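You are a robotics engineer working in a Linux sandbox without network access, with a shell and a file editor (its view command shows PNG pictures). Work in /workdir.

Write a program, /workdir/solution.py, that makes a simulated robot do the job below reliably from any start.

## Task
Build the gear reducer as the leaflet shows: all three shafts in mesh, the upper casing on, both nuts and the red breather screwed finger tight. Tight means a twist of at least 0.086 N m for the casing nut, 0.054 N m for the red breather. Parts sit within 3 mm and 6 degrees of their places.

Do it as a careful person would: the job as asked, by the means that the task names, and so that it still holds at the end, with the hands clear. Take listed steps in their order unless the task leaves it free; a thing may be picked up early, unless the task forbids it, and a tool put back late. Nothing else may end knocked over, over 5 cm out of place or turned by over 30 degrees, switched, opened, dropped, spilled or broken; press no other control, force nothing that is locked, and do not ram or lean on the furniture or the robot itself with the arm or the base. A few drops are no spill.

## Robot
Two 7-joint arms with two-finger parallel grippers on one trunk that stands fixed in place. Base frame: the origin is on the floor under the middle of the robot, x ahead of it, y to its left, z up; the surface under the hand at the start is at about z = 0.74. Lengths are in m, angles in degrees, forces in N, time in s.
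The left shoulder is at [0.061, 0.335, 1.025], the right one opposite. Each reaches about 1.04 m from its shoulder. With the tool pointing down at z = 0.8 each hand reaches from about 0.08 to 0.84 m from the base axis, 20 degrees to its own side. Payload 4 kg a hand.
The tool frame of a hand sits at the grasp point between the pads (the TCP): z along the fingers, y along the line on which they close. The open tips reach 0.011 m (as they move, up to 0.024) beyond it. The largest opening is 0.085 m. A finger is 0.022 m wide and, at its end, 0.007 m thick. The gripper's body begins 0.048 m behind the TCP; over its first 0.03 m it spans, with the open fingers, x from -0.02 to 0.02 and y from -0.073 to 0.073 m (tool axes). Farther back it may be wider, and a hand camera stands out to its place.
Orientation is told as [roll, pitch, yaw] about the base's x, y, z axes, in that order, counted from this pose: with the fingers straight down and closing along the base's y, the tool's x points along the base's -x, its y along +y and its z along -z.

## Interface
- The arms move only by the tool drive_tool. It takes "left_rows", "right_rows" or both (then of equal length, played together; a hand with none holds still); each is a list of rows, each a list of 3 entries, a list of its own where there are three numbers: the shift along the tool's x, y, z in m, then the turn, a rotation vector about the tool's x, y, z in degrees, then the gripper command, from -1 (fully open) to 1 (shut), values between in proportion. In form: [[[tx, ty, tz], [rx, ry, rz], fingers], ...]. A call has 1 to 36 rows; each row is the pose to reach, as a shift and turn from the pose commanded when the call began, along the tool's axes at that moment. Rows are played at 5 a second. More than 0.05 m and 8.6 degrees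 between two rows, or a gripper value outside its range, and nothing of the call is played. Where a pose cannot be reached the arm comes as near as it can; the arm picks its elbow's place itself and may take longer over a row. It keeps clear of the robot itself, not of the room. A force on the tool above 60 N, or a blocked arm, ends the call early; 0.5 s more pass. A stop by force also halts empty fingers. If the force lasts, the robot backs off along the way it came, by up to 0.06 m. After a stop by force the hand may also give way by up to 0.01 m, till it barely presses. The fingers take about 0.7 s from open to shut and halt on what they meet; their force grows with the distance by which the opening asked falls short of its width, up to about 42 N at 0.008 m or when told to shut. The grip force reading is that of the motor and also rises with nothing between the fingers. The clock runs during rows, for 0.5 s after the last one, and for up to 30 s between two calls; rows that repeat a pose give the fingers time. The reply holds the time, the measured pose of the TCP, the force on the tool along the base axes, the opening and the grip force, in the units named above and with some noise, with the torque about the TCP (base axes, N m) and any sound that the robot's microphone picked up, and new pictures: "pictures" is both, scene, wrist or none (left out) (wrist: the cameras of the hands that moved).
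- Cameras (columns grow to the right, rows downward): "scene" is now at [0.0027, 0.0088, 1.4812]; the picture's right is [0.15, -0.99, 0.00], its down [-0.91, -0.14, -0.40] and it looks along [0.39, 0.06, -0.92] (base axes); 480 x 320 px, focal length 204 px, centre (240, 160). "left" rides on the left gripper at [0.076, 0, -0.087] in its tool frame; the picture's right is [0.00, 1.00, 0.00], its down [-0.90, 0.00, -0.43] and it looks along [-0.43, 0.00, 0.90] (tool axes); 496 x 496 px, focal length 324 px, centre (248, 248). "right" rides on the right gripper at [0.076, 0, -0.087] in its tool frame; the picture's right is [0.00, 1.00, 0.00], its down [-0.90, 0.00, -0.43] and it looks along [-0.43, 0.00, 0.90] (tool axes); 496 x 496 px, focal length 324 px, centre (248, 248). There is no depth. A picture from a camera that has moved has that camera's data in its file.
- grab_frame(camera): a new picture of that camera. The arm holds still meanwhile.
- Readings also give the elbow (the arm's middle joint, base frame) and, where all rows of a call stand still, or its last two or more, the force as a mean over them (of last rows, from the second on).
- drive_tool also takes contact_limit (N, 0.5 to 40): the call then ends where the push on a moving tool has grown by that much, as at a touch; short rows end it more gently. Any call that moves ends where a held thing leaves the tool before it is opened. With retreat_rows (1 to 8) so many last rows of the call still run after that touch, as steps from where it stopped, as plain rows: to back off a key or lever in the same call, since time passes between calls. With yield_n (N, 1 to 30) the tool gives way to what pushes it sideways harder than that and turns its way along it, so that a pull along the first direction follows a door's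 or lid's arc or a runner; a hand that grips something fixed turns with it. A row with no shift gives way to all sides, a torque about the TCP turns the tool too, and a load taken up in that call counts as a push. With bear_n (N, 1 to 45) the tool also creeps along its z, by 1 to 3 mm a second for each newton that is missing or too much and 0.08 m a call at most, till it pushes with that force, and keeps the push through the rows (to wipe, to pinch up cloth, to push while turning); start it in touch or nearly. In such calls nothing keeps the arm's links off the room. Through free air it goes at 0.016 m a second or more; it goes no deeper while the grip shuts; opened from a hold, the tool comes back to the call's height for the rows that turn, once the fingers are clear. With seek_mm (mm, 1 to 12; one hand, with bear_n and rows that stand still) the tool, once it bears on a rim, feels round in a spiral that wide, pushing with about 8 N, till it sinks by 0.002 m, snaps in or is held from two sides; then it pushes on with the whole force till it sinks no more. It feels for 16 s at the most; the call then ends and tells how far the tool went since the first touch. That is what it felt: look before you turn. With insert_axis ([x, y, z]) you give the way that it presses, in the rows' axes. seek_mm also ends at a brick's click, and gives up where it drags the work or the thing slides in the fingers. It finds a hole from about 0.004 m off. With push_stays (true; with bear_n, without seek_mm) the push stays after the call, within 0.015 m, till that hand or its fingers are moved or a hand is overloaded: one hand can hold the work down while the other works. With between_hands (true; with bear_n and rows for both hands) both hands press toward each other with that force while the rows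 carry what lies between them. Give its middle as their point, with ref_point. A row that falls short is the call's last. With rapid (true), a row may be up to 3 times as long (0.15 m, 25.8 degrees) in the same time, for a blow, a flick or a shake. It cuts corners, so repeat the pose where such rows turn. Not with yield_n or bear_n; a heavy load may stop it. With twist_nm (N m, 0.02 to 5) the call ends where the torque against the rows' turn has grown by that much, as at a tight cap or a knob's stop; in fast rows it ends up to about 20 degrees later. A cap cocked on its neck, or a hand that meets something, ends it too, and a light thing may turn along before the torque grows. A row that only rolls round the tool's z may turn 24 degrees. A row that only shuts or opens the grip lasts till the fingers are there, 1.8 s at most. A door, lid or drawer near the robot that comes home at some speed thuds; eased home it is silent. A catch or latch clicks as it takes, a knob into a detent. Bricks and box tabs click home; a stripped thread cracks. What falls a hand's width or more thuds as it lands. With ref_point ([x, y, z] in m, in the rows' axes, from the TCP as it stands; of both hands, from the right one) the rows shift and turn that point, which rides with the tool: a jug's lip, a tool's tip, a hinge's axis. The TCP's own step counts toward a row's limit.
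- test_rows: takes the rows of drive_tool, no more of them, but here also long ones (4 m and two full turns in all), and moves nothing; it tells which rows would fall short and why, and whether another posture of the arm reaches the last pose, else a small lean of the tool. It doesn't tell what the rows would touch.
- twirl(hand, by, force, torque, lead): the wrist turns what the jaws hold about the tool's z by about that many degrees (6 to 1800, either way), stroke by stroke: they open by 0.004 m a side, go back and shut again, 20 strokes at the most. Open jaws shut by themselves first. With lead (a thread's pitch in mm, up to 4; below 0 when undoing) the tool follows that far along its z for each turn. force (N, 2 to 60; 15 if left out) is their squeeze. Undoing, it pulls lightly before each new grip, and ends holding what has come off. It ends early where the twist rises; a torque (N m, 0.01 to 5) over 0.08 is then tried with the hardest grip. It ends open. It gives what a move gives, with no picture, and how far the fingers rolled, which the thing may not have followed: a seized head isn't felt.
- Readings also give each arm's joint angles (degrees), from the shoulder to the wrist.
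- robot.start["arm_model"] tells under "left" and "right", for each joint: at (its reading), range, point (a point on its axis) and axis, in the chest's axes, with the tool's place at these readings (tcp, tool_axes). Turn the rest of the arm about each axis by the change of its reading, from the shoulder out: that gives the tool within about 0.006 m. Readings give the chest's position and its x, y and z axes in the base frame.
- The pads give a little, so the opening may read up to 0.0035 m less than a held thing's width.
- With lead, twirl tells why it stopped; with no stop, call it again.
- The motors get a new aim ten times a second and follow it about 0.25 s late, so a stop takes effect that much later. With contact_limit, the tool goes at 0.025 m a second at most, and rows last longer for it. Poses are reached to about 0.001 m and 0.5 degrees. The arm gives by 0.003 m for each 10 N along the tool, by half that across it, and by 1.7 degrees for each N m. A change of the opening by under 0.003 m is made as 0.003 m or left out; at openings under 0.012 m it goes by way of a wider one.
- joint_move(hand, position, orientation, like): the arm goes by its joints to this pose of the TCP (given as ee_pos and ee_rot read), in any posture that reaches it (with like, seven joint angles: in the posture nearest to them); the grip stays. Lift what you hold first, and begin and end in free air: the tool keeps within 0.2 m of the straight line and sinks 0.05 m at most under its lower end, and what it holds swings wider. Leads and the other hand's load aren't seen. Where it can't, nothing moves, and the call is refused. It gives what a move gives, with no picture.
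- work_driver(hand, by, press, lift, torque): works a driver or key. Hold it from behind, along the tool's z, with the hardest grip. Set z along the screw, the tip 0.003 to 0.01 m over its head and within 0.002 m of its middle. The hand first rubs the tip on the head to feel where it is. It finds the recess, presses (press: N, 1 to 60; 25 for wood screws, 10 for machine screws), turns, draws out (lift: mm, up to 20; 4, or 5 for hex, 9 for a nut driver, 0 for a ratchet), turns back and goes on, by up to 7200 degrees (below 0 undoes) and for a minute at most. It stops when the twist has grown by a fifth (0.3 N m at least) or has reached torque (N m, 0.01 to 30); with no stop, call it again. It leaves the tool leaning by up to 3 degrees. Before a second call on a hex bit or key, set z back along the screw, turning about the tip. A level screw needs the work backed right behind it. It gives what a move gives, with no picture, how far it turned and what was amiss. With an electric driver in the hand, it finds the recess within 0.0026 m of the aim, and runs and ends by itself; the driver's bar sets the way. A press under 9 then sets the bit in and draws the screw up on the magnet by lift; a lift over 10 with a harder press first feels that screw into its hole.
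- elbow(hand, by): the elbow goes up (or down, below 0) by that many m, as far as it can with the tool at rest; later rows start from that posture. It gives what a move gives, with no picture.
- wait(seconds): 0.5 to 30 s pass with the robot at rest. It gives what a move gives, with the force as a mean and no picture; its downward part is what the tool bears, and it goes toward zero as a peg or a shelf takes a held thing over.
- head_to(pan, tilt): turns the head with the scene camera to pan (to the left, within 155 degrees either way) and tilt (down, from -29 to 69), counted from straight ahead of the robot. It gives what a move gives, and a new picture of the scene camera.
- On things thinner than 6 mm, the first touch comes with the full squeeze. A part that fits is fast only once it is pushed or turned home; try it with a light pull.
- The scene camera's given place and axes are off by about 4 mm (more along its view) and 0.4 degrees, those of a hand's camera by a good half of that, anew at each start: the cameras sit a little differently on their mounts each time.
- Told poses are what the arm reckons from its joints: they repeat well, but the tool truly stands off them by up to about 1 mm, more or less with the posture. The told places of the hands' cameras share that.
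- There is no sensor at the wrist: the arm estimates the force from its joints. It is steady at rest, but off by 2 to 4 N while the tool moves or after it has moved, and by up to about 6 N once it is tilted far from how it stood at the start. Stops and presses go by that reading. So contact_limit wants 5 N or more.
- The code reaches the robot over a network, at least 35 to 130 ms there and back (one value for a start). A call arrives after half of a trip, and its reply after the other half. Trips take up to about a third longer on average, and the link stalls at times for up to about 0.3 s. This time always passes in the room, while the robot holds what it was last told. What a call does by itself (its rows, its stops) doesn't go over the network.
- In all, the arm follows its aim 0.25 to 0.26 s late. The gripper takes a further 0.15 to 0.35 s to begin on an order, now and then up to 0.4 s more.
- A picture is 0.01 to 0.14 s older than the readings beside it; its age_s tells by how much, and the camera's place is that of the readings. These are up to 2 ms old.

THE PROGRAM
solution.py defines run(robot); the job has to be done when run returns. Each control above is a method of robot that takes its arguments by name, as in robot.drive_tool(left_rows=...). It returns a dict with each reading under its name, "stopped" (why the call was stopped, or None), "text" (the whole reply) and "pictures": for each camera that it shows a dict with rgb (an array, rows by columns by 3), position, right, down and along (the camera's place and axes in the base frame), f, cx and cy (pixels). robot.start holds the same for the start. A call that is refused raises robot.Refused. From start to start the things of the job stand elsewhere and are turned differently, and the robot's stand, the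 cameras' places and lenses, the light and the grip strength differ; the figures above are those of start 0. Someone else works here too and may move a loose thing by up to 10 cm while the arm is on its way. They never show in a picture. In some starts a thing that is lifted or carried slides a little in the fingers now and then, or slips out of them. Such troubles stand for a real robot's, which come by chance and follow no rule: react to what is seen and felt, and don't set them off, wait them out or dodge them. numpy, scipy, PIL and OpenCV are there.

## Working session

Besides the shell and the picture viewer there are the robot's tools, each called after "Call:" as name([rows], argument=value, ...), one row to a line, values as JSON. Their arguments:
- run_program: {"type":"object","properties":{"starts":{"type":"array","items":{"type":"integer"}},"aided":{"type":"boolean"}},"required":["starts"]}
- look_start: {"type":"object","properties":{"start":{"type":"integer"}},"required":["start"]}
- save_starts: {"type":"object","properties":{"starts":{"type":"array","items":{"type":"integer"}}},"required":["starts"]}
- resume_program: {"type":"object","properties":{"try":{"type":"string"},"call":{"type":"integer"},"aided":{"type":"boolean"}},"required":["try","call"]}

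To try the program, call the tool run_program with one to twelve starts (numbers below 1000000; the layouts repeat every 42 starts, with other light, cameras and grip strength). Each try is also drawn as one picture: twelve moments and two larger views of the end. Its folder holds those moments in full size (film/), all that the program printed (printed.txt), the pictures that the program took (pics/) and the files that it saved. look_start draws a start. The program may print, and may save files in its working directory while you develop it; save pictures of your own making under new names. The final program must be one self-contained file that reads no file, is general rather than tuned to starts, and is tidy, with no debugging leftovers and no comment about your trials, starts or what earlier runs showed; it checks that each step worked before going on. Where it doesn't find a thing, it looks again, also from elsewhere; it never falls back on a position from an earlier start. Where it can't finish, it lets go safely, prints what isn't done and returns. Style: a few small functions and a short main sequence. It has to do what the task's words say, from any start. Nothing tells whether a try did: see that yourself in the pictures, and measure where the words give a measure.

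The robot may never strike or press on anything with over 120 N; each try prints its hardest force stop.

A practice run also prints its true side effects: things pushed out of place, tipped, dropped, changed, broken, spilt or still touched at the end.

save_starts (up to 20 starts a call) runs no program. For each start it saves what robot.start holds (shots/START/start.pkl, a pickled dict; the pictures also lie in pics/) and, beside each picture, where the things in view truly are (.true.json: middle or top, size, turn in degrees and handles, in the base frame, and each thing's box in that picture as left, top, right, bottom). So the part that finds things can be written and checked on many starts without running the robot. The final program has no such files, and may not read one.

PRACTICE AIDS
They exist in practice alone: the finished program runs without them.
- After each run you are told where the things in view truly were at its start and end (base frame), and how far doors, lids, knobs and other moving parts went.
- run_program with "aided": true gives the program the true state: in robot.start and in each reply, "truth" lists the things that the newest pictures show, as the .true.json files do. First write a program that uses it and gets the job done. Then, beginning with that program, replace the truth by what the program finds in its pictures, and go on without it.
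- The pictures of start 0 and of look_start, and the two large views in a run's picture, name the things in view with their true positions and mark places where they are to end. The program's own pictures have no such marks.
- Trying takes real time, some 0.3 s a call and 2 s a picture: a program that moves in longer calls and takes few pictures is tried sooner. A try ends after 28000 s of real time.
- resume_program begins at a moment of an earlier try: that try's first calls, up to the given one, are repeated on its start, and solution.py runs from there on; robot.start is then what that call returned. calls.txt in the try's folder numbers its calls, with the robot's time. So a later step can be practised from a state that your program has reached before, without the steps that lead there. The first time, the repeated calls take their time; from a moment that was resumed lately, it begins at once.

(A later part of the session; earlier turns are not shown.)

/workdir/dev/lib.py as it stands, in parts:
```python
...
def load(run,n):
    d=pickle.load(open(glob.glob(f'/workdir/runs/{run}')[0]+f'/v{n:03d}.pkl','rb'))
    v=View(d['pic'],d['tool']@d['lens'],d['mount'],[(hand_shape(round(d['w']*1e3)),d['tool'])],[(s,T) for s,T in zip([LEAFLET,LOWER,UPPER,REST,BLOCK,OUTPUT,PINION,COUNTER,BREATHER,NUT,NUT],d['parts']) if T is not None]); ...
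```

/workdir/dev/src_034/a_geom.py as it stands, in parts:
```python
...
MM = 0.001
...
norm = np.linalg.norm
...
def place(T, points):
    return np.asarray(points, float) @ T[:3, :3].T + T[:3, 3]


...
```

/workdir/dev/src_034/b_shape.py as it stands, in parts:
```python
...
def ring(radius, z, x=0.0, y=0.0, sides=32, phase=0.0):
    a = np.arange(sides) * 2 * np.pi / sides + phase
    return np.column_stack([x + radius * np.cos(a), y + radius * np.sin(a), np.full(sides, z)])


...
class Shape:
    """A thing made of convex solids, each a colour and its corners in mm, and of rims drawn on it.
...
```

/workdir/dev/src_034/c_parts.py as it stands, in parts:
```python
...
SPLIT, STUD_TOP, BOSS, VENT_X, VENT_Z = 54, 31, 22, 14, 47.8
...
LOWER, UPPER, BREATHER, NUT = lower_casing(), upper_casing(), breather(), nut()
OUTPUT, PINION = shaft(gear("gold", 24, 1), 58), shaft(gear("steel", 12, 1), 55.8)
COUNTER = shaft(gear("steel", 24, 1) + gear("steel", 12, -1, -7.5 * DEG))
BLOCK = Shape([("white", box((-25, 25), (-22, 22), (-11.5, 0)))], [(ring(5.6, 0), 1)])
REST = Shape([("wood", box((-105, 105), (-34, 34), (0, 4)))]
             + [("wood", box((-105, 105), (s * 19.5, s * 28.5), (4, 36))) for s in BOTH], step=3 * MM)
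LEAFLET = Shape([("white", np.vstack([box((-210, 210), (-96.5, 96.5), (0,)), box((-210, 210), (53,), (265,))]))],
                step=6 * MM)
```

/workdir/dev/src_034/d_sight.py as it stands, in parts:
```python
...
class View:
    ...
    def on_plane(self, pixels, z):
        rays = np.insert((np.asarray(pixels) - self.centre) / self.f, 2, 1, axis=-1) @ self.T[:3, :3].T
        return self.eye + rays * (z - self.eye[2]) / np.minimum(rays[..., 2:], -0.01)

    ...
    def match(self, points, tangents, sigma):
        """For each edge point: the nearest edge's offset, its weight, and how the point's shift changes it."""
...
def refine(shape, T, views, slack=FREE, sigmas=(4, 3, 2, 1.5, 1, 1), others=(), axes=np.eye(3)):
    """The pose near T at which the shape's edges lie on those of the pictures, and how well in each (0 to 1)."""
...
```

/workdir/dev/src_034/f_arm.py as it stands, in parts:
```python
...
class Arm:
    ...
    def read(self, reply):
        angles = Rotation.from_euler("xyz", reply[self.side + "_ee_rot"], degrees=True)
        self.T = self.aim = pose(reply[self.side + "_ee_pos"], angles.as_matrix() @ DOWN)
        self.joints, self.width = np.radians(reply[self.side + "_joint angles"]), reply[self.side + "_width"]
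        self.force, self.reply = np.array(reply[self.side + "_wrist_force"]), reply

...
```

```bash
cd /workdir && cat src/g_plan.py; cat dev/hooks.py dev/ev.sh dev/l.sh dev/lib.py; ls runs | tail -20
```

```text
# ---------------------------------------------------------------- grips and ways

HOVER = 0.045
PLAY = 0.011
MARGIN = 0.012
ACROSS = 0.27
LEANS = (0, 15, -15, 30, -30, 45, -45)


@dataclass
class Grip:
    """The tool's pose, the part's width there, and how much less sure this grip is than others."""
    T: np.ndarray
    width: float
    doubt: float = 0.0


@dataclass
class Load:
    """A part in a hand: its pose in the tool's axes, and the grip by which it was taken up."""
    part: Part
    held: np.ndarray
    grip: Grip


def pinches(point, across, width, depth, leans, doubt=0.0):
    """Grips that close along `across` with the tips `depth` beyond the point, leaning about that line."""
    axes = [rot(across * lean * DEG) @ frame(s * across, -Z) for lean in leans for s in BOTH]
    return [Grip(pose(point + R[:, 2] * (depth - tip_reach(width)), R), width, doubt) for R in axes]


def side_grips(T, z, *pinch):
    """Grips across a round or six-sided thing at that height along its axis; by its flats where it stands upright."""
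    flats = [T[:3, :3] @ rot(Z * turn * DEG) @ X for turn in (0, 60, 120)]
    lines = flats if abs(T[2, 2]) > 0.95 else [np.cross(Z, T[:3, 2])]
    return [grip for line in lines for grip in pinches(place(T, Z * z), unit(line * (1, 1, 0)), *pinch)]


def end_grips(T, z, *pinch):
    """Grips along the axis of a thing that lies on its side, with their middle at that height along it."""
    return pinches(place(T, Z * z), T[:3, 2], *pinch) if abs(T[2, 2]) < 0.85 else []


def spun(goal, held, spins):
    """Tool poses that bring a held part to the goal, turned about its own axis by these angles (degrees)."""
    return [goal @ pose(R=rot(Z * spin * DEG)) @ inv(held) for spin in spins]


def most_upright(goal, held):
    """As spun, for the one turn that leaves the tool the most upright."""
    down, fingers = goal[:3, :3].T @ -Z, held[:3, :3].T @ Z
    return spun(goal, held, [(np.arctan2(down[1], down[0]) - np.arctan2(fingers[1], fingers[0])) / DEG])


def lean_of(T):
    return np.arccos(np.clip(-T[2, 2], -1, 1))


def hand_at(T, width):
    return hand_shape(round(width / MM), True), T


def raised(T, height):
    return shifted(T, Z * max(height - T[2, 3], 0))


def has_room(T, width, things, margin=1.5 * MM):
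    """Whether the hand, opened for a thing of that width, can go in to this pose and out again."""
    return all(clearance(hand_at(backed(T, by), width + PLAY), things, BENCH + 0.5 * MM - margin) > margin
               for by in (0, HOVER / 2, HOVER))


def possible_grips(job, part, grips):
    """The surest grips that there is room for, of these and of others a little askew to them."""
    def askew(grip, turn, side):
        T = turned(grip.T, Z * turn * DEG, part.T[:3, 3])
        doubt = grip.doubt + (abs(turn) / 30 + abs(side) / 10 + 0.8 if turn or side else 0)
        return Grip(shifted(T, T[:3, 0] * side * MM), grip.width, doubt)

    turns = (0, 15, -15, 30, -30) if part.shape.radius < 0.04 else (0,)
    grips = [askew(*choice) for choice in itertools.product(grips, turns, (0, 4, -4, 7, -7))]
    grips.sort(key=lambda grip: lean_of(grip.T) + grip.doubt)
    things = job.obstacles(part)
    free = (grip for grip in grips if has_room(grip.T, grip.width, things + [(part.shape, part.T)]))
    return [Grip(grip.T, grip.width, grip.doubt + 1.5 * (not has_room(grip.T, grip.width, things, 4 * MM)))
            for grip in itertools.islice(free, 70)]


def plans(job, part, T, grips, goals):
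    """Each (arm, grip, tool pose at the goal) that takes a part from T to goals(pose in the hand), easiest first."""
    obstacles, takes = job.obstacles(part), {}
    repeats = {id(grip): sum(np.dot(gap(grip.T, U), (1, 0.03)) < 0.006 for U in job.tried) for grip in grips}
    pairs = [(grip, target) for grip in grips if lean_of(grip.T) < 62 * DEG and repeats[id(grip)] < 2
             for target in goals(inv(grip.T) @ T) if lean_of(target) < 62 * DEG]

    def effort(arm, grip, target, room):
        return (lean_of(grip.T) + lean_of(target) + 2 * max(20 * DEG - room, 0) - 0.05 * room + grip.doubt
                + 0.2 * gap(grip.T, target)[0] - 0.3 * arm.sign * T[1, 3] + 0.5 * repeats[id(grip)])

    poses = [V for grip, target in pairs for U in (grip.T, target) for V in (U, raised(backed(U, HOVER), 0.9))]
    options = [(arm, *pair, room) for arm in job.arms if pairs
               for pair, room in zip(pairs, arm.solve(poses)[1].reshape(-1, 4).min(1))
               if room > 2 * DEG and min(arm.sign * T[1, 3], arm.sign * pair[1][1, 3]) > -ACROSS]
    for arm, grip, target, _ in sorted(options, key=lambda option: effort(*option)):
        if id(grip) not in takes:
            takes[id(grip)] = has_room(grip.T, grip.width, obstacles + [(part.shape, T)])
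        if takes[id(grip)] and has_room(target, grip.width, obstacles):
            yield arm, grip, target


def best_plan(job, part, grips, goals):
    """The easiest plan for the part where it lies that never straightens the wrist and is in reach; or None."""
    asked = []
    for arm, grip, target in itertools.islice(plans(job, part, part.T, grips, goals), 120):
        over = raised(grip.T, 0.85), raised(target, 0.85)
        if asked.count(arm) < 25 and arm.solve(arm.path(*over, 0.05, 15 * DEG))[1].min() > 0:
            asked.append(arm)
            take_turn(job, arm)
            if arm.reaches([*way_over(job, arm, backed(grip.T, HOVER)), grip.T, *over, target]):
                return arm, grip, target
    return None


def free_heights(job, arm, poses, floor):
    """For each tool pose the least height at which the hand and its load keep clear of things and of the floor."""
    obstacles = job.obstacles(arm.load and arm.load.part)
    bodies = [hand_at(np.eye(4), max(arm.opening, arm.width))]
    bodies += [(arm.load.part.shape, arm.load.held)] if arm.load else []

    def least(T):
        lowest = min(place(T @ U, shape.points)[:, 2].min() for shape, U in bodies)
        for rise in np.arange(floor + MARGIN + MM - lowest, 1.1 - T[2, 3], 0.01):
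            if all(clearance((shape, shifted(T, Z * rise) @ U), obstacles) > MARGIN for shape, U in bodies):
                return T[2, 3] + rise
        return np.inf

    return np.array([least(T) for T in poses])


def way_over(job, arm, target):
    """The poses that take the empty hand up, over and down to the target."""
    floor = BENCH + 0.065 * (norm((target - arm.T)[:2, 3]) > 0.04)
    height = free_heights(job, arm, [arm.T, *arm.path(arm.T, target, 0.02, 12 * DEG)], floor).max()
    if height == np.inf:
        raise Failed(f"the {arm.side} hand has no free way")
    return raised(arm.T, height), raised(target, height), target


def slip_risks(job, load, grid):
    """How bad a slip would be at each point of a grid: a long fall is, the more so near an open edge of the bench."""
    points = np.vstack([place(T, shape.points) for shape, T in job.obstacles(load.part)])
    tops = np.zeros(grid.shape[:2])
    np.maximum.at(tops.reshape(-1), cKDTree(grid.reshape(-1, 2)).query(points[:, :2])[1], points[:, 2] - BENCH)
    size = 2 * round(max(load.part.shape.radius, 0.04) / 0.01) + 1
    falls = cv2.dilate(tops, cv2.getStructuringElement(cv2.MORPH_ELLIPSE, (size, size)))
    (x, y), low, high = grid.transpose(2, 0, 1), job.spots.min(0) - 0.04, job.spots.max(0) + 0.04
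    sheltered = np.maximum.accumulate(tops, axis=1) > 0.03
    inland = np.minimum.reduce([x - low[0] + sheltered, y - low[1], high[1] - y])
    rolls_off = (1 + 50 * falls) * np.exp(-inland / (0.04 + 3 * falls))
    return (0.015 + 3 * falls + 2 * cv2.blur(falls, (5, 5)) + rolls_off).ravel()


def cheapest_line(points, costs, ends, halt):
    """Indices of the cheapest line between two points of a grid, with a halt worth that length somewhere on it."""
    steps = cKDTree(points).sparse_distance_matrix(cKDTree(points), 0.023, output_type="coo_matrix")
    steps.data *= (costs[steps.row] + costs[steps.col]) / 2
    totals, (back, onward) = dijkstra(steps, indices=ends, return_predecessors=True)
    line = [np.argmin(totals.sum(0) + halt * costs)]
    while line[0] != ends[0]:
        line.insert(0, back[line[0]])
    while line[-1] != ends[1]:
        line.append(onward[line[-1]])
    return line


def safest_line(job, arm, target, near, far):
    """Poses to the target along the line of least risk, so near to and far from the shoulder; turns where it's safe."""
    grid, turns = level_grid(REACH, 0.01), [arm.T, *arm.path(arm.T, target, 1, DEG)]
    points = grid.reshape(-1, 2)
    ends = [norm(points - T[:2, 3], axis=1).argmin() for T in (arm.T, target)]
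    out = norm(points - arm.pivots[0, :2], axis=1)
    risks = slip_risks(job, arm.load, grid) + 9 * ((out < min(near, *out[ends])) | (out > max(far, *out[ends])))
    line = cheapest_line(points, risks, ends, len(turns) * 0.003)
    spots = np.vstack([arm.T[:2, 3], uniform_filter1d(points[line], 3, axis=0)[1:-1], target[:2, 3]])
    turn = risks[line[1:]] ** -3 / np.sum(risks[line[1:]] ** -3) * (len(turns) - 1)
    rows = np.r_[0, np.cumsum(np.maximum(norm(np.diff(spots, axis=0), axis=1) / 0.02, turn / 7))]
    evenly = np.linspace(0, rows[-1], int(rows[-1]) + 2)
    values = [np.interp(evenly, rows, values) for values in (*spots.T, np.r_[0, np.cumsum(turn)])]
    return [pose((x, y, target[2, 3]), turns[round(k)][:3, :3]) for x, y, k in zip(*values)]


def carry(job, arm, target):
    """Takes the load to the target low over the bench, along the safest line if the arm can follow that."""
    bands = ((0.31, 0.72), (0.37, 0.72), (0.37, 0.62)) if norm((target - arm.T)[:2, 3]) > 0.04 else ()
    lines = [safest_line(job, arm, target, *band) for band in bands]
    ways = []
    for line in lines + [[arm.T, *arm.path(arm.T, target, 0.02)]]:
        heights = maximum_filter1d(free_heights(job, arm, line, BENCH), 3)
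        if heights.max() < np.inf:
            way = [pose((*T[:2, 3], z), T[:3, :3]) for T, z in zip(line, heights)]
            ways.append([*way[:-1], raised(target, heights[-1]), target])
    if not ways:
        raise Failed(f"there is no free way for the {arm.load.part.name}")
    arm.go(*next(filter(arm.reaches, ways), ways[-1]), step=0.021, turn=8.1 * DEG)


def park(job, arm):
    """Takes the hand out of the way, to its own side."""
    home = pose((0.35, 0.62 * arm.sign, 0.98), downward(arm.sign * 90 * DEG))
    if gap(arm.T, home)[0] > 0.02:
        try:
            arm.go(*way_over(job, arm, home))
        except Failed:
            if arm.joints[3] < 15 * DEG:
                arm.go(shifted(arm.T, unit(arm.pivots[0] - arm.T[:3, 3]) * 0.1 + Z * 0.05))
            if arm.T[2, 3] < 0.93:
                raise
    usual = arm.solve([home])[0][0]
    if gap(arm.T, home)[0] > 0.02 or abs(arm.joints - usual).max() > 60 * DEG:
        arm.read(job.robot.joint_move(hand=arm.side, position=home[:3, 3].tolist(),
                                      orientation=[0, 0, 90 * arm.sign], like=(usual / DEG).tolist()))


def take_turn(job, arm):
    """Parks the other arm, and this one too if its shoulder has twisted far or its wrist has flipped over."""
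    for other in job.arms:
        if other is not arm or abs(arm.joints[2]) > 80 * DEG or arm.joints[5] < 0:
            park(job, other)


def look(job, arm, point, distance, yaw, pitch):
    """A view of a point with the hand at this yaw and pitch (degrees) or as near as it gets, in a list; or none."""
    across = np.cross(unit((point - arm.pivots[0]) * (1, 1, 0)), Z)
    changes = itertools.product((0, 8, -8, 16, -16, 24, 32, 40), (0, 45, -45, 90, -90, 135, -135), (0, 0.02, 0.08))
    stands = [arm.facing(point, rot(across * lean * DEG) @ downward((yaw + turn) * DEG) @ rot(Y * pitch * DEG),
                         distance + more)
              for lean, turn, more in sorted(changes, key=lambda change: np.abs(change) @ (1, 0.33, 250))]
    stands = (stand for stand, room in zip(stands, arm.solve(stands)[1])
              if room > 10 * DEG and clearance(hand_at(stand, OPEN), job.obstacles(), BENCH + 0.06) > 0.02)
    for stand in itertools.islice(stands, 12):
        take_turn(job, arm)
        arm.opening = OPEN
        way = way_over(job, arm, stand)
        if arm.reaches(way):
            arm.go(*way)
            return [arm.picture(job.obstacles())]
    return []

import pickle, time, os
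LOG = {'n': 0, 'calls': 0, 'step': 0, 'skip': 0}
def _f(v, k=1e3, d=1): return np.round(np.asarray(v) * k, d).tolist()
def note(*a):
    with open('log.txt', 'a') as f: print('#', *a, file=f)
def _p(T): return 'None' if T is None else f"{_f(T[:3,3])} z{_f(T[:3,2],1,3)} x{_f(T[:3,0],1,3)}"
class _Proxy:
    def __init__(s, r): s.r = r; s.start = r.start; s.Refused = r.Refused
    def __getattr__(s, name):
        fn = getattr(s.r, name)
        def w(**k):
            LOG['calls'] += 1; LOG['last'] = name + ' ' + ' '.join(f'{a}={len(b) if a.endswith("rows") else b}' for a, b in k.items() if a not in ('like', 'position', 'orientation')).replace('left_rows=', '').replace('right_rows=', '')
            r = fn(**k)
            if name == 'test_rows' and 'every' not in r['text']: note('test', r['text'][:130])
            if name == 'head_to':
                pickle.dump(dict(pic=r['pictures']['scene'], truth=r.get('truth')), open(f"s{LOG['calls']:03d}.pkl", 'wb'))
            return r
        return w
_pic = Arm.picture
def _picture(self, *a):
    v = _pic(self, *a); LOG['n'] += 1; v.n = LOG['n']
    pickle.dump(dict(pic={k: x for k, x in self.reply['pictures'][self.side].items()}, tool=self.T, lens=self.lens, mount=self.mount, w=self.width, side=self.side, truth=self.reply.get('truth'),
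                     parts=[p.T for p in _parts(LOG['job'])], load=self.load and (self.load.part.name, self.load.held)), open(f"v{v.n:03d}.pkl", 'wb'))
    note('view', v.n)
    return v
Arm.picture = _picture
_read = Arm.read
def _rd(self, reply):
    _read(self, reply)
    with open('log.txt', 'a') as f:
        print(f"{LOG['calls']} {reply['clock']:.1f} {self.side[0]} {LOG.get('last','').replace('drive_tool','D')} p{_f(self.T[:3,3])} r{reply[self.side+'_ee_rot']} F{self.force.tolist()} M{reply[self.side+'_wrist_torque']} w{self.width*1e3:.1f} g{reply[self.side+'_grip_force']} q{_f(self.joints,1/DEG,0)} {('STOP ' + reply['stopped'][:200]) if reply.get('stopped') else ''} {reply.get('fingers rolled', '')} {' '.join(l for l in reply['text'].split(chr(10)) if 'sound' in l or 'heard' in l or 'short' in l)}".replace(', ', ' '), file=f)
Arm.read = _rd
def _trace(name, show):
    fn = globals()[name]
    def w(*a, **k):
        t = time.process_time()
        try: r = fn(*a, **k)
        except Failed as e:
            note(name, 'FAILED', e); raise
        note(name, show(r, *a, **k), f'[{time.process_time()-t:.1f}s]'); return r
    globals()[name] = w
def _parts(job): return [job.leaflet, job.lower, *job.loose]
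def _name(shape): return next((k for k, v in globals().items() if v is shape and k.isupper()), '?')
_refine = refine
def refine(shape, T, views, *a, **k):
    r = _refine(shape, T, views, *a, **k)
    import sys
    by = sys._getframe(1).f_code.co_name
    if by not in ('find', 'lock_on', 'best_of', '<listcomp>'):
        note('check_load' if by == 'fit' else by, _name(shape), f"v{[getattr(v,'n',0) for v in views][:6]} {_p(r[0])} moved {_f(r[0][:3,3]-T[:3,3])} {_f(rotvec(r[0][:3,:3]@T[:3,:3].T),1/DEG)} s{_f(r[1][:6],1,2)}")
    return r
_lock = lock_on
def lock_on(part, T, views, *a, **k):
    r = _lock(part, T, views, *a, **k)
    import sys
    by = sys._getframe(1).f_code.co_name
    if by not in ('find', 'best_of', '<listcomp>'):
        note('settle' if by == 'fit' else by, part.name, f"v{[getattr(v,'n',0) for v in views]} {_p(r[0])} moved {_f(r[0][:3,3]-T[:3,3])} s{_f(r[1],1,2)}")
    return r
_trace('find', lambda r, part, *a: f"{part.name} {_p(r)}")
_trace('find_leaflet', lambda r, *a: _p(r))
_trace('relay', lambda r, job, part, *a: part.name)
_trace('fit_mounts', lambda r, *a: f"{[_f(m[:3,3],d=2)+_f(rotvec(m[:3,:3]),1/DEG,2) for m in r[2]]} {_p(r[1])} s{r[0]:.2f}")
_trace('carry', lambda r, *a: '')
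_best = best_plan
def best_plan(job, part, *a, **k):
    r = _best(job, part, *a, **k)
    import sys
    if sys._getframe(1).f_code.co_name in ('fetch', 'screw_on') or r:
        note('plan', f"{part.name} " + (f"{r[0].side} grip {_p(r[1].T)} to {_p(r[2])}" if r else 'none'))
    return r
_Job = Job
def Job(robot):
    if not globals().get('RESUME'):
        job = LOG['job'] = _Job(robot); LOG['start'] = robot.start
        return job
    st = pickle.load(open(RESUME, 'rb'))
    robot.start = LOG['start'] = st['start']
    job = LOG['job'] = _Job(robot); LOG['step'] = st['step']; LOG['again'] = st['again']; LOG['calls'] = st['calls']; LOG['n'] = st['n']
    for p, (T, f) in zip(_parts(job), st['parts']): p.T, p.fitted = T, f
    for p, h in zip(_parts(job), st.get('handled', [])): p.handled = h
    job.tried = st.get('tried', [])
    job.spots, job.surveys = st['spots'], st['surveys']
    now = robot.wait(seconds=0.5)
    for a, (m, o, l) in zip(job.arms, st['arms']):
        a.mount, a.opening = m, o; a.read(now)
        if l: a.load = Load(_parts(job)[l[0]], l[1], Grip(l[2], l[3]))
    return job
_attempt = attempt
def attempt(job, step, part, again):
    LOG['step'] += 1
    if globals().get('STOP') and STOP(job): raise SystemExit
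    note('STEP', LOG['step'], part.name)
    t = time.process_time(); r = _attempt(job, step, part, again or LOG.pop('again', False))
    note('DONE' if r else 'ENDED', LOG['step'], 'call', LOG['calls'], f'cpu {time.process_time()-t:.0f}')
    pickle.dump(dict(start=LOG['start'], step=LOG['step'], calls=LOG['calls'], n=LOG['n'], parts=[(p.T, p.fitted) for p in _parts(job)], spots=job.spots, handled=[p.handled for p in _parts(job)], tried=job.tried, surveys=job.surveys, again=not r,
                     arms=[(a.mount, a.opening, a.load and (_parts(job).index(a.load.part), a.load.held, a.load.grip.T, a.load.grip.width)) for a in job.arms]), open(f"state{LOG['step']}.pkl", 'wb'))
    return r
_run = run
def run(robot):
    try: _run(_Proxy(robot))
    except SystemExit: pass
    import resource; note('RSS', resource.getrusage(resource.RUSAGE_SELF).ru_maxrss // 1000)
#!/bin/bash
# dev/ev.sh RUN : events
awk '!/^#/{c=$1} /^# view/{if(!a)a=$3;b=$3;next} /^# (STEP|DROP|MISHAP|GIVEN|likeness|RSS|relay|seated|plan .* none|find )/{if(a)printf "   [v%s-%s]\n",a,b;a="";print c,$0}' runs/$1/log.txt | sed -E 's/ x\[[^]]*\]//; s/# //' | cut -c1-${2:-150} | awk '/STEP 2 /{p=1} p'
#!/bin/bash
# dev/l.sh RUN from to : log lines of calls
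awk -v a=$2 -v b=$3 '!/^#/{c=$1} c>=a && c<=b' runs/$1/log.txt | grep -v '^# view' | sed -E 's/ M\[[^]]*\]//; s/pictures=wrist/pic/; s/contact_limit/cl/' | cut -c1-${4:-200}
import glob,pickle,json,time
for _f in sorted(glob.glob('/workdir/src/*.py')): exec(compile(open(_f).read(),_f,'exec'))
def draw(v,items,sc=3,pad=12,size=None,gamma=1):
    U=[]
    for sh,T in items:
        i=v.edges_of(sh,T,[it for it in items if it[1] is not T]);U.append(v.pixels(place(T,sh.points[i])))
    U=np.vstack(U) if U else np.zeros((0,2))
    if len(U) and pad is not None: lo=np.maximum(U.min(0)-pad,0).astype(int);hi=np.minimum(U.max(0)+pad,v.size).astype(int)
    else: lo=np.zeros(2,int);hi=v.size
    if size: sc=size/max(hi-lo)
    im=cv2.resize(v.rgb[lo[1]:hi[1],lo[0]:hi[0],::-1],None,fx=sc,fy=sc,interpolation=cv2.INTER_CUBIC)
    if gamma!=1: im=(255*(im/255.)**gamma).astype(np.uint8)
    for u in ((U-lo+0.5)*sc-0.5): cv2.circle(im,tuple((u*8).astype(int)),6,(255,0,255),-1,cv2.LINE_AA,3)
    return im
def tile(ims,cols,out='dev/m.png'):
    h=max(i.shape[0] for i in ims);w=max(i.shape[1] for i in ims)
    ims=[cv2.copyMakeBorder(i,0,h-i.shape[0],0,w-i.shape[1],0) for i in ims]
    while len(ims)%cols: ims.append(ims[0]*0)
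    cv2.imwrite(out,np.vstack([np.hstack(ims[i:i+cols]) for i in range(0,len(ims),cols)]))
class Fake:
    def __init__(s,n): s.start=pickle.load(open(f'/workdir/shots/{n}/start.pkl','rb'))
def load(run,n):
    d=pickle.load(open(glob.glob(f'/workdir/runs/{run}')[0]+f'/v{n:03d}.pkl','rb'))
    v=View(d['pic'],d['tool']@d['lens'],d['mount'],[(hand_shape(round(d['w']*1e3)),d['tool'])],[(s,T) for s,T in zip([LEAFLET,LOWER,UPPER,REST,BLOCK,OUTPUT,PINION,COUNTER,BREATHER,NUT,NUT],d['parts']) if T is not None]);v.d=d;v.n=n;return v
032_start93
032_start94
033_start100
033_start95
033_start96
033_start97
033_start98
033_start99
034_start101
034_start102
034_start103
034_start104
034_start96
034_start99
035_start105
035_start106
035_start107
035_start108
035_start109
035_start110
```

```bash
cd /workdir && for r in 035_start105 035_start106 035_start107; do echo == $r; grep -E '^# (true_up|fit_mounts|seated|STEP|MISHAP)' runs/$r/log.txt | cut -c1-220 | head -50; done
```

```text
== 035_start105
# STEP 1 lower casing
# fit_mounts [[-1.4, 3.05, -0.37, 0.22, 0.16, -0.03], [0.3, 2.8, -0.04, 0.57, -0.24, -0.02]] [530.1, -108.1, 794.0] z[-0.0, -0.0, 1.0] x[0.0, -1.0, -0.0] s0.55 [3.6s]
# fit_mounts [[-1.4, 3.55, -0.42, 0.31, 0.13, -0.02], [0.57, 3.03, 0.08, 0.62, -0.25, -0.02]] [530.0, -107.4, 794.0] z[-0.0, 0.0, 1.0] x[-0.0, 1.0, -0.0] s0.44 [3.5s]
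# STEP 2 output shaft
# true_up LOWER v[35] [530.2, -106.6, 794.2] z[-0.0, 0.0, 1.0] x[0.003, -1.0, 0.0] moved [0.1, 1.6, 0.2] [-0.0, -0.0, 0.2] s[0.58]
# true_up LOWER v[36, 37] [529.9, -107.0, 794.0] z[-0.0, 0.0, 1.0] x[0.002, -1.0, 0.0] moved [-0.4, -0.4, -0.2] [-0.0, 0.0, -0.1] s[0.56, 0.56]
# seated [0.0, 0.7, -0.5] z[0.006, 0.005, 1.0] x[0.402, -0.916, 0.002]
# STEP 3 countershaft
# true_up LOWER v[42] [530.2, -107.2, 794.4] z[-0.0, 0.0, 1.0] x[0.001, -1.0, 0.0] moved [0.4, -0.2, 0.4] [-0.0, -0.0, -0.0] s[0.61]
# true_up LOWER v[43, 44] [529.6, -107.2, 794.3] z[-0.0, 0.0, 1.0] x[0.0, -1.0, 0.0] moved [-0.6, 0.0, -0.1] [-0.0, -0.0, -0.1] s[0.59, 0.56]
# seated [-0.3, 1.1, -0.7] z[0.003, 0.005, 1.0] x[0.388, -0.922, 0.004]
# seated [0.3, -1.2, 0.6] z[-0.004, -0.001, 1.0] x[-0.089, 0.996, 0.001]
# STEP 4 pinion shaft
# true_up LOWER v[49] [530.0, -107.2, 794.6] z[-0.0, 0.0, 1.0] x[-0.0, -1.0, 0.0] moved [0.3, -0.1, 0.2] [-0.0, -0.0, -0.0] s[0.65]
# true_up LOWER v[50, 51] [529.8, -107.5, 795.1] z[-0.0, 0.0, 1.0] x[0.001, -1.0, 0.0] moved [-0.2, -0.3, 0.6] [-0.0, -0.0, 0.1] s[0.6, 0.59]
# seated [-0.4, 0.9, -0.6] z[0.003, 0.005, 1.0] x[0.402, -0.916, 0.003]
# seated [-0.2, -1.1, 0.5] z[-0.0, -0.002, 1.0] x[-0.088, 0.996, 0.002]
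# seated [-0.1, -0.2, 0.8] z[-0.009, -0.028, 1.0] x[-1.0, 0.019, -0.008]
# STEP 5 upper casing
# true_up LOWER v[56] [530.4, -108.1, 794.9] z[-0.0, 0.0, 1.0] x[0.001, -1.0, 0.0] moved [0.6, -0.6, -0.2] [-0.0, -0.0, -0.0] s[0.72]
# true_up LOWER v[57, 58] [530.0, -108.0, 794.2] z[-0.0, 0.0, 1.0] x[0.0, -1.0, 0.0] moved [-0.4, 0.1, -0.7] [0.0, 0.0, -0.0] s[0.69, 0.71]
# seated [0.5, 0.9, -0.6] z[0.003, -0.01, 1.0] x[1.0, -0.001, -0.003]
# STEP 6 casing nut
# true_up UPPER v[63] [530.5, -108.2, 794.1] z[0.0, -0.0, 1.0] x[0.001, -1.0, -0.0] moved [-0.4, 0.3, -0.2] [0.0, 0.0, 0.1] s[0.71]
# true_up UPPER v[64, 65] [530.8, -108.1, 793.6] z[-0.0, -0.0, 1.0] x[-0.002, -1.0, -0.0] moved [0.3, 0.1, -0.5] [0.0, -0.0, -0.1] s[0.63, 0.65]
# seated [0.8, -0.8, -0.7] z[-0.0, 0.0, 1.0] x[-0.99, 0.142, -0.0]
# STEP 7 casing nut
# true_up UPPER v[70] [529.2, -106.3, 792.8] z[-0.0, -0.0, 1.0] x[0.005, -1.0, -0.0] moved [-1.6, 1.9, -0.8] [0.0, 0.0, 0.4] s[0.56]
# true_up UPPER v[71, 72] [529.8, -105.7, 797.4] z[-0.0, -0.0, 1.0] x[0.014, -1.0, -0.0] moved [0.6, 0.5, 4.5] [0.0, 0.0, 0.5] s[0.37, 0.33]
# seated [1.6, 1.5, -1.7] z[-0.0, -0.0, 1.0] x[-0.759, -0.651, -0.0]
# MISHAP the casing nut is not down on its seat
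# STEP 8 casing nut
# MISHAP the fingers missed the casing nut
# STEP 9 casing nut
# MISHAP the fingers missed the casing nut
# STEP 10 casing nut
# MISHAP the right arm: stopped in row 4 (right hand): the held thing left the tool
# STEP 11 casing nut
# MISHAP the right arm: stopped in row 3 (right hand): the held thing left the tool
# STEP 12 casing nut
# MISHAP the right arm: stopped in row 3 (right hand): the held thing left the tool
# STEP 13 casing nut
# MISHAP the left arm: stopped in row 3 (left hand): the held thing left the tool
# STEP 14 casing nut
# MISHAP the right arm: stopped in row 4 (right hand): the held thing left the tool
# STEP 15 casing nut
# MISHAP the right arm: stopped in row 3 (right hand): the held thing left the tool
# STEP 16 casing nut
# MISHAP the right arm: stopped in row 3 (right hand): the held thing left the tool
# STEP 17 casing nut
== 035_start106
# STEP 1 lower casing
# fit_mounts [[-2.52, 0.27, -0.64, 0.28, -0.15, -0.13], [0.39, 0.53, -0.61, 0.24, -0.23, -0.41]] [430.0, 42.0, 794.0] z[0.0, -0.0, 1.0] x[0.0, -1.0, -0.0] s0.57 [3.6s]
# fit_mounts [[-2.59, 0.34, -0.66, 0.27, -0.13, -0.12], [0.29, 0.78, -0.59, 0.29, -0.21, -0.41]] [430.0, 42.3, 794.0] z[0.0, 0.0, 1.0] x[-0.0, 1.0, -0.0] s0.44 [3.5s]
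# STEP 2 output shaft
# true_up LOWER v[35] [429.9, 42.4, 793.9] z[0.0, -0.0, 1.0] x[0.002, -1.0, -0.0] moved [-0.0, 0.3, -0.1] [0.0, 0.0, 0.1] s[0.66]
# true_up LOWER v[36, 37] [430.4, 42.2, 794.2] z[-0.0, 0.0, 1.0] x[0.001, -1.0, 0.0] moved [0.5, -0.1, 0.3] [-0.0, -0.0, -0.0] s[0.65, 0.62]
# seated [-0.2, 0.0, -0.2] z[0.003, 0.003, 1.0] x[0.387, -0.922, 0.002]
# STEP 3 countershaft
# true_up LOWER v[42] [429.8, 41.8, 794.5] z[-0.0, 0.0, 1.0] x[-0.001, -1.0, 0.0] moved [-0.7, -0.4, 0.3] [-0.0, 0.0, -0.1] s[0.63]
# true_up LOWER v[43, 44] [429.8, 41.5, 794.3] z[-0.0, -0.0, 1.0] x[0.0, -1.0, -0.0] moved [0.0, -0.3, -0.3] [0.0, 0.0, 0.0] s[0.61, 0.61]
# seated [0.5, -0.4, -0.5] z[0.002, 0.005, 1.0] x[0.413, -0.911, 0.004]
# seated [0.3, -0.6, 0.2] z[0.002, -0.002, 1.0] x[-0.088, 0.996, 0.002]
# STEP 4 pinion shaft
# true_up LOWER v[49] [429.6, 42.2, 794.1] z[0.0, -0.0, 1.0] x[0.0, -1.0, -0.0] moved [-0.2, 0.7, -0.2] [0.0, 0.0, 0.0] s[0.57]
# true_up LOWER v[50, 51] [429.9, 42.3, 794.1] z[-0.0, -0.0, 1.0] x[0.0, -1.0, -0.0] moved [0.3, 0.1, 0.0] [-0.0, -0.0, -0.0] s[0.63, 0.62]
# seated [0.4, 0.3, -0.6] z[0.003, 0.008, 1.0] x[0.409, -0.913, 0.006]
# seated [0.3, -1.0, -0.1] z[0.001, -0.001, 1.0] x[-0.088, 0.996, 0.001]
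# seated [-0.3, 0.3, 0.6] z[-0.012, -0.015, 1.0] x[-0.49, 0.872, 0.007]
# STEP 5 upper casing
# true_up LOWER v[56] [430.2, 41.8, 794.6] z[-0.0, -0.0, 1.0] x[-0.0, -1.0, -0.0] moved [0.3, -0.5, 0.5] [-0.0, 0.0, -0.0] s[0.67]
# true_up LOWER v[57, 58] [429.9, 41.7, 794.2] z[0.0, -0.0, 1.0] x[0.0, -1.0, -0.0] moved [-0.3, -0.1, -0.5] [0.0, 0.0, 0.0] s[0.64, 0.63]
# seated [0.5, -0.2, 0.2] z[0.0, 0.013, 1.0] x[1.0, 0.004, -0.0]
# STEP 6 casing nut
# true_up UPPER v[63] [430.1, 42.2, 794.4] z[0.0, -0.0, 1.0] x[0.007, -1.0, -0.0] moved [0.5, 1.0, 0.2] [0.0, 0.0, 0.2] s[0.57]
# true_up UPPER v[64, 65] [430.7, 42.1, 795.0] z[-0.0, -0.0, 1.0] x[0.001, -1.0, -0.0] moved [0.6, -0.1, 0.6] [0.0, -0.0, -0.4] s[0.48, 0.53]
# seated [-0.3, -0.7, -0.4] z[-0.0, 0.0, 1.0] x[-0.875, -0.484, -0.0]
# STEP 7 casing nut
# true_up UPPER v[70] [430.1, 41.4, 793.9] z[-0.0, -0.0, 1.0] x[0.004, -1.0, -0.0] moved [-0.6, -0.7, -1.2] [-0.0, 0.0, 0.2] s[0.47]
# true_up UPPER v[71, 72] [430.2, 41.5, 794.4] z[-0.0, -0.0, 1.0] x[0.004, -1.0, -0.0] moved [0.2, 0.1, 0.5] [-0.0, -0.0, -0.0] s[0.46, 0.51]
# seated [0.1, 0.0, -0.5] z[0.0, 0.0, 1.0] x[0.873, -0.488, -0.0]
# STEP 8 red breather
# true_up BLOCK v[79] [394.7, -280.0, 752.5] z[0.0, -0.0, 1.0] x[-0.0, 1.0, 0.0] moved [-0.1, 0.3, 1.0] [-0.0, 0.0, -0.1] s[0.73]
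# true_up UPPER v[84] [430.0, 41.9, 794.2] z[-0.0, -0.0, 1.0] x[0.005, -1.0, -0.0] moved [-0.3, 0.4, -0.2] [-0.0, -0.0, 0.0] s[0.53]
# true_up UPPER v[85, 86] [430.5, 41.2, 794.6] z[-0.0, -0.0, 1.0] x[0.004, -1.0, -0.0] moved [0.5, -0.7, 0.4] [0.0, -0.0, -0.0] s[0.46, 0.43]
# seated [0.1, -0.6, -0.2] z[0.0, -0.0, 1.0] x[-0.975, -0.22, 0.0]
== 035_start107
# STEP 1 lower casing
# fit_mounts [[-0.1, -0.83, 1.7, 0.03, 0.01, 0.04], [-1.47, 2.03, 3.67, -0.18, 0.16, -0.14]] [479.9, -57.9, 794.0] z[0.0, 0.0, 1.0] x[0.001, -1.0, 0.0] s0.64 [3.7s]
# fit_mounts [[-0.13, -0.45, 1.74, 0.13, 0.03, 0.03], [-1.63, 2.06, 3.54, -0.17, 0.19, -0.18]] [479.9, -57.7, 794.0] z[0.0, 0.0, 1.0] x[-0.001, 1.0, -0.0] s0.49 [3.5s]
# STEP 2 output shaft
# true_up LOWER v[35] [479.7, -57.5, 793.8] z[0.0, 0.0, 1.0] x[0.0, -1.0, 0.0] moved [-0.2, 0.4, -0.2] [0.0, 0.0, -0.0] s[0.71]
# true_up LOWER v[36, 37] [479.9, -57.6, 794.3] z[0.0, -0.0, 1.0] x[0.0, -1.0, -0.0] moved [0.1, -0.2, 0.5] [0.0, -0.0, 0.0] s[0.66, 0.67]
# seated [0.1, -0.3, -0.4] z[0.001, 0.007, 1.0] x[0.129, -0.992, 0.007]
# STEP 3 countershaft
# true_up LOWER v[42] [479.9, -58.1, 794.3] z[-0.0, -0.0, 1.0] x[0.002, -1.0, -0.0] moved [0.0, -0.4, -0.0] [-0.0, -0.0, 0.1] s[0.69]
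# true_up LOWER v[43, 44] [479.8, -58.0, 794.1] z[0.0, 0.0, 1.0] x[0.001, -1.0, 0.0] moved [-0.0, 0.0, -0.2] [-0.0, 0.0, -0.0] s[0.71, 0.7]
# seated [-0.0, -0.1, -0.6] z[0.003, 0.013, 1.0] x[0.122, -0.992, 0.013]
# seated [0.1, 0.0, 0.5] z[0.005, -0.001, 1.0] x[-0.088, 0.996, 0.001]
# STEP 4 pinion shaft
# true_up LOWER v[49] [480.1, -58.5, 793.8] z[0.0, -0.0, 1.0] x[0.002, -1.0, -0.0] moved [0.2, -0.5, -0.4] [0.0, 0.0, 0.0] s[0.65]
# true_up LOWER v[50, 51] [480.0, -57.7, 794.0] z[0.0, -0.0, 1.0] x[0.001, -1.0, -0.0] moved [-0.1, 0.8, 0.2] [-0.0, 0.0, -0.1] s[0.7, 0.7]
# seated [0.4, 0.1, -0.6] z[0.0, 0.017, 1.0] x[0.156, -0.988, 0.017]
# seated [0.2, -0.3, 0.4] z[-0.001, 0.0, 1.0] x[-0.087, 0.996, -0.0]
# seated [-0.2, 0.2, 0.7] z[-0.004, -0.011, 1.0] x[-0.854, 0.52, 0.002]
# STEP 5 upper casing
# true_up LOWER v[56] [480.0, -57.6, 794.2] z[0.0, -0.0, 1.0] x[-0.0, -1.0, -0.0] moved [0.0, 0.1, 0.3] [-0.0, -0.0, -0.1] s[0.73]
# true_up LOWER v[57, 58] [480.0, -57.8, 794.3] z[0.0, -0.0, 1.0] x[0.001, -1.0, -0.0] moved [0.0, -0.2, 0.1] [0.0, 0.0, 0.1] s[0.68, 0.66]
# seated [-0.0, -0.1, -0.2] z[0.0, -0.002, 1.0] x[1.0, 0.002, -0.0]
# STEP 6 casing nut
# true_up UPPER v[63] [479.6, -57.9, 794.7] z[-0.0, -0.0, 1.0] x[0.003, -1.0, -0.0] moved [-0.4, -0.1, 0.4] [0.0, -0.0, 0.0] s[0.67]
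# true_up UPPER v[64, 65] [479.5, -57.6, 794.0] z[0.0, 0.0, 1.0] x[0.007, -1.0, 0.0] moved [-0.1, 0.3, -0.7] [-0.0, 0.0, 0.2] s[0.57, 0.62]
# seated [0.0, -0.1, -0.1] z[0.0, -0.0, 1.0] x[-0.238, 0.971, 0.0]
# STEP 7 casing nut
# MISHAP the right arm: stopped in row 36 (right hand): the held thing left the tool
# STEP 8 casing nut
# true_up UPPER v[92] [480.1, -57.8, 793.8] z[0.0, 0.0, 1.0] x[0.007, -1.0, 0.0] moved [0.5, -0.3, -0.1] [0.0, -0.0, -0.0] s[0.6]
# true_up UPPER v[93, 94] [479.8, -57.5, 794.7] z[0.0, 0.0, 1.0] x[0.003, -1.0, 0.0] moved [-0.3, 0.3, 0.9] [-0.0, 0.0, -0.3] s[0.45, 0.55]
# seated [0.1, 0.4, 0.8] z[0.0, -0.0, 1.0] x[-0.914, -0.406, 0.0]
# STEP 9 red breather
# true_up BLOCK v[101] [445.1, -379.5, 751.4] z[-0.0, -0.0, 1.0] x[-0.001, 1.0, 0.0] moved [-0.0, 0.4, -0.1] [0.0, -0.0, 0.0] s[0.86]
# true_up UPPER v[106] [479.9, -58.0, 793.7] z[0.0, 0.0, 1.0] x[0.001, -1.0, 0.0] moved [0.1, -0.5, -1.1] [-0.0, 0.0, -0.1] s[0.63]
# true_up UPPER v[107, 108] [479.7, -58.0, 793.0] z[0.0, 0.0, 1.0] x[0.003, -1.0, 0.0] moved [-0.2, 0.1, -0.7] [0.0, -0.0, 0.1] s[0.52, 0.51]
# seated [0.0, -0.0, 1.5] z[0.0, 0.0, 1.0] x[-0.639, -0.769, 0.0]
```

```bash
cd /workdir && python3 - <<'E'
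import pickle
d=pickle.load(open('runs/035_start105/v070.pkl','rb'))
for t in d['truth']: print(t)
E
ls runs/035_start105 | head -30; cat runs/035_start105/printed.txt | head -40
```

```text
{'name': 'output shaft', 'centre': [0.546, -0.145, 0.794], 'size': [0.064, 0.086, 0.064], 'yaw': -90.0, 'tilt': 46, 'foot_top_z': [0.748, 0.839]}
{'name': 'countershaft', 'centre': [0.531, -0.1, 0.794], 'size': [0.064, 0.057, 0.064], 'yaw': -90.0, 'tilt': 30, 'foot_top_z': [0.75, 0.837]}
{'name': 'pinion shaft', 'centre': [0.517, -0.055, 0.794], 'size': [0.034, 0.084, 0.034], 'yaw': -90.0, 'tilt': 1, 'foot_top_z': [0.776, 0.811]}
{'name': 'upper casing', 'centre': [0.531, -0.108, 0.818], 'size': [0.228, 0.066, 0.048], 'yaw': -90.0, 'tilt': 0, 'foot_top_z': [0.794, 0.842]}
{'name': 'casing nut', 'centre': [0.532, -0.009, 0.85], 'size': [0.02, 0.017, 0.01], 'yaw': -93.0, 'tilt': 0, 'foot_top_z': [0.845, 0.855]}
{'name': 'casing nut', 'centre': [0.53, -0.208, 0.821], 'size': [0.02, 0.017, 0.01], 'yaw': 112.0, 'tilt': 0, 'foot_top_z': [0.816, 0.826]}
{'name': 'red breather', 'centre': [0.473, -0.483, 0.75], 'size': [0.022, 0.02, 0.026], 'yaw': 2.0, 'tilt': 88, 'foot_top_z': [0.739, 0.76]}
{'name': 'shaft rest', 'centre': [0.542, 0.161, 0.758], 'size': [0.21, 0.068, 0.036], 'yaw': -85.0, 'tilt': 0, 'foot_top_z': [0.74, 0.776]}
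{'name': 'plug block', 'centre': [0.495, -0.43, 0.746], 'size': [0.05, 0.044, 0.012], 'yaw': -90.0, 'tilt': 0, 'foot_top_z': [0.74, 0.752]}
{'name': 'leaflet', 'centre': [0.914, -0.147, 0.873], 'size': [0.42, 0.193, 0.265], 'yaw': -87.0, 'tilt': 0, 'foot_top_z': [0.74, 1.005]}
calls.txt
film
film.png
log.txt
pics
printed.txt
s004.pkl
solution.py
state1.pkl
state10.pkl
state11.pkl
state12.pkl
state13.pkl
state14.pkl
state15.pkl
state16.pkl
state17.pkl
state18.pkl
state2.pkl
state3.pkl
state4.pkl
state5.pkl
state6.pkl
state7.pkl
state8.pkl
state9.pkl
v001.pkl
v002.pkl
v003.pkl
v004.pkl
the casing nut is not down on its seat
the fingers missed the casing nut
the fingers missed the casing nut
the right arm: stopped in row 4 (right hand): the held thing left the tool
the right arm: stopped in row 3 (right hand): the held thing left the tool
the right arm: stopped in row 3 (right hand): the held thing left the tool
the left arm: stopped in row 3 (left hand): the held thing left the tool
the right arm: stopped in row 4 (right hand): the held thing left the tool
the right arm: stopped in row 3 (right hand): the held thing left the tool
the right arm: stopped in row 3 (right hand): the held thing left the tool
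the right arm: stopped in row 4 (right hand): the held thing left the tool
the right arm: stopped in row 4 (right hand): the held thing left the tool
Not done: casing nut, red breather
```

```bash
cd /workdir && cat > dev/t40.py <<'E'
import re,sys
exec(open('/workdir/dev/lib.py').read())
CLOSED=Shape([(c,p/MM) for s in (LOWER,UPPER) for c,p in zip(s.colours,s.corners)],[(ring(5.7, VENT_Z, VENT_X),1)],step=2.5*MM)
rows=[]
for run in sorted(glob.glob('/workdir/runs/03[2-5]_*')):
    name=run.split('/')[-1]
    try: anchor=pickle.load(open(run+'/state1.pkl','rb'))['parts'][1][0]
    except Exception as e: continue
    for line in open(run+'/log.txt'):
        m=re.match(r'# true_up UPPER v\[([\d, ]+)\] \[([^\]]*)\]',line)
        if not m: continue
        vs=[load(name,int(k)) for k in m.group(1).split(',')]
        parts=vs[0].d['parts']
        shapes=[LEAFLET,LOWER,UPPER,REST,BLOCK,OUTPUT,PINION,COUNTER,BREATHER,NUT,NUT]
        obst=[(s,T) for s,T in zip(shapes,parts) if T is not None and s not in (LOWER,UPPER)]
        if vs[0].d['load']:
            nm,held=vs[0].d['load']; sh=NUT if 'nut' in nm else BREATHER
            obst.append((sh,vs[0].d['tool']@held))
        tool=vs[0].d['tool']; look=tool[:3,3] if len(vs)==1 else vs[0].on_plane(vs[0].centre,0.82)
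        spots=[np.array(p)*MM for p in ((100,0,27),(-100,0,27),(14,0,48))]
        spot=min(spots,key=lambda p:norm((place(anchor,p)-look)[:2]))
        out=[]
        for sh,ob,sl in ((UPPER,obst+[(LOWER,anchor)],(2,2,1.5,.01,.01,1)),(LOWER,obst+[(UPPER,anchor)],(2,2,1.5,.01,.01,1)),(CLOSED,obst,(2,2,1.5,.01,.01,1)),(CLOSED,obst,(1,1,1,.01,.01,.2))):
            T,s=refine(sh,anchor,vs,sl,(4,3,2,1.5,1,1),ob)
            out+=[*(place(T,spot)-place(anchor,spot))*1e3,s.max()]
        rows.append([len(vs)]+out)
        if name.endswith('105') or np.abs(np.array(out).reshape(-1,4)[:,:3]).max()>2: print(name,m.group(1),np.round(out,1).reshape(-1,4).tolist(),flush=True)
rows=np.array(rows)
for n in (1,2):
    r=rows[rows[:,0]==n,1:]; print(n,len(r)); print(' mean',r.mean(0).round(2).reshape(-1,4).tolist()); print(' std',r.std(0).round(2).reshape(-1,4).tolist()); print(' max',abs(r).max(0).round(2).reshape(-1,4).tolist()); print(' min score',r.min(0)[3::4].round(2))
E
time python3 dev/t40.py
```

```text
033_start98 91 [[0.5, 0.2, 0.3, 0.5], [-0.7, 0.3, -2.0, 0.5], [0.7, 0.7, 0.5, 0.5], [0.6, 0.7, 0.4, 0.5]]
035_start105 63 [[0.4, 0.0, 0.2, 0.7], [-0.4, -0.1, 0.3, 0.7], [-0.2, -0.0, 0.7, 0.6], [-0.2, -0.0, 0.7, 0.6]]
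035_start105 64, 65 [[0.4, 0.0, -0.5, 0.6], [-0.2, -0.3, 0.7, 0.7], [0.0, -0.3, 0.2, 0.7], [0.0, -0.3, 0.2, 0.7]]
035_start105 70 [[-1.4, 1.9, -1.1, 0.6], [-1.2, 2.0, 0.2, 0.6], [-1.4, 1.9, -1.1, 0.5], [-1.3, 1.9, -1.1, 0.5]]
035_start105 71, 72 [[0.7, 1.4, 1.3, 0.5], [0.0, 0.2, 1.4, 0.6], [0.3, 0.5, 1.2, 0.5], [0.3, 0.5, 1.2, 0.6]]
1 71
 mean [[0.26, -0.03, 0.01, 0.6], [-0.08, 0.2, 0.25, 0.62], [0.07, 0.25, 0.44, 0.59], [0.07, 0.25, 0.44, 0.59]]
 std [[0.5, 0.45, 0.51, 0.05], [0.4, 0.48, 0.53, 0.05], [0.38, 0.4, 0.45, 0.05], [0.38, 0.4, 0.45, 0.05]]
 max [[1.4, 1.91, 1.46, 0.71], [1.24, 2.03, 2.01, 0.74], [1.35, 1.92, 1.68, 0.69], [1.35, 1.91, 1.65, 0.69]]
 min score [0.46 0.46 0.48 0.48]
2 70
 mean [[0.25, -0.01, -0.3, 0.55], [-0.01, 0.06, 0.29, 0.68], [0.08, 0.04, 0.1, 0.61], [0.08, 0.03, 0.1, 0.61]]
 std [[0.38, 0.46, 0.66, 0.05], [0.14, 0.27, 0.36, 0.03], [0.17, 0.31, 0.32, 0.03], [0.17, 0.3, 0.32, 0.03]]
 max [[1.31, 1.35, 1.88, 0.65], [0.33, 0.78, 1.39, 0.76], [0.58, 0.91, 1.19, 0.68], [0.58, 0.91, 1.18, 0.68]]
 min score [0.44 0.59 0.5  0.5 ]
real	0m29.862s
user	0m58.121s
sys	0m0.240s
```

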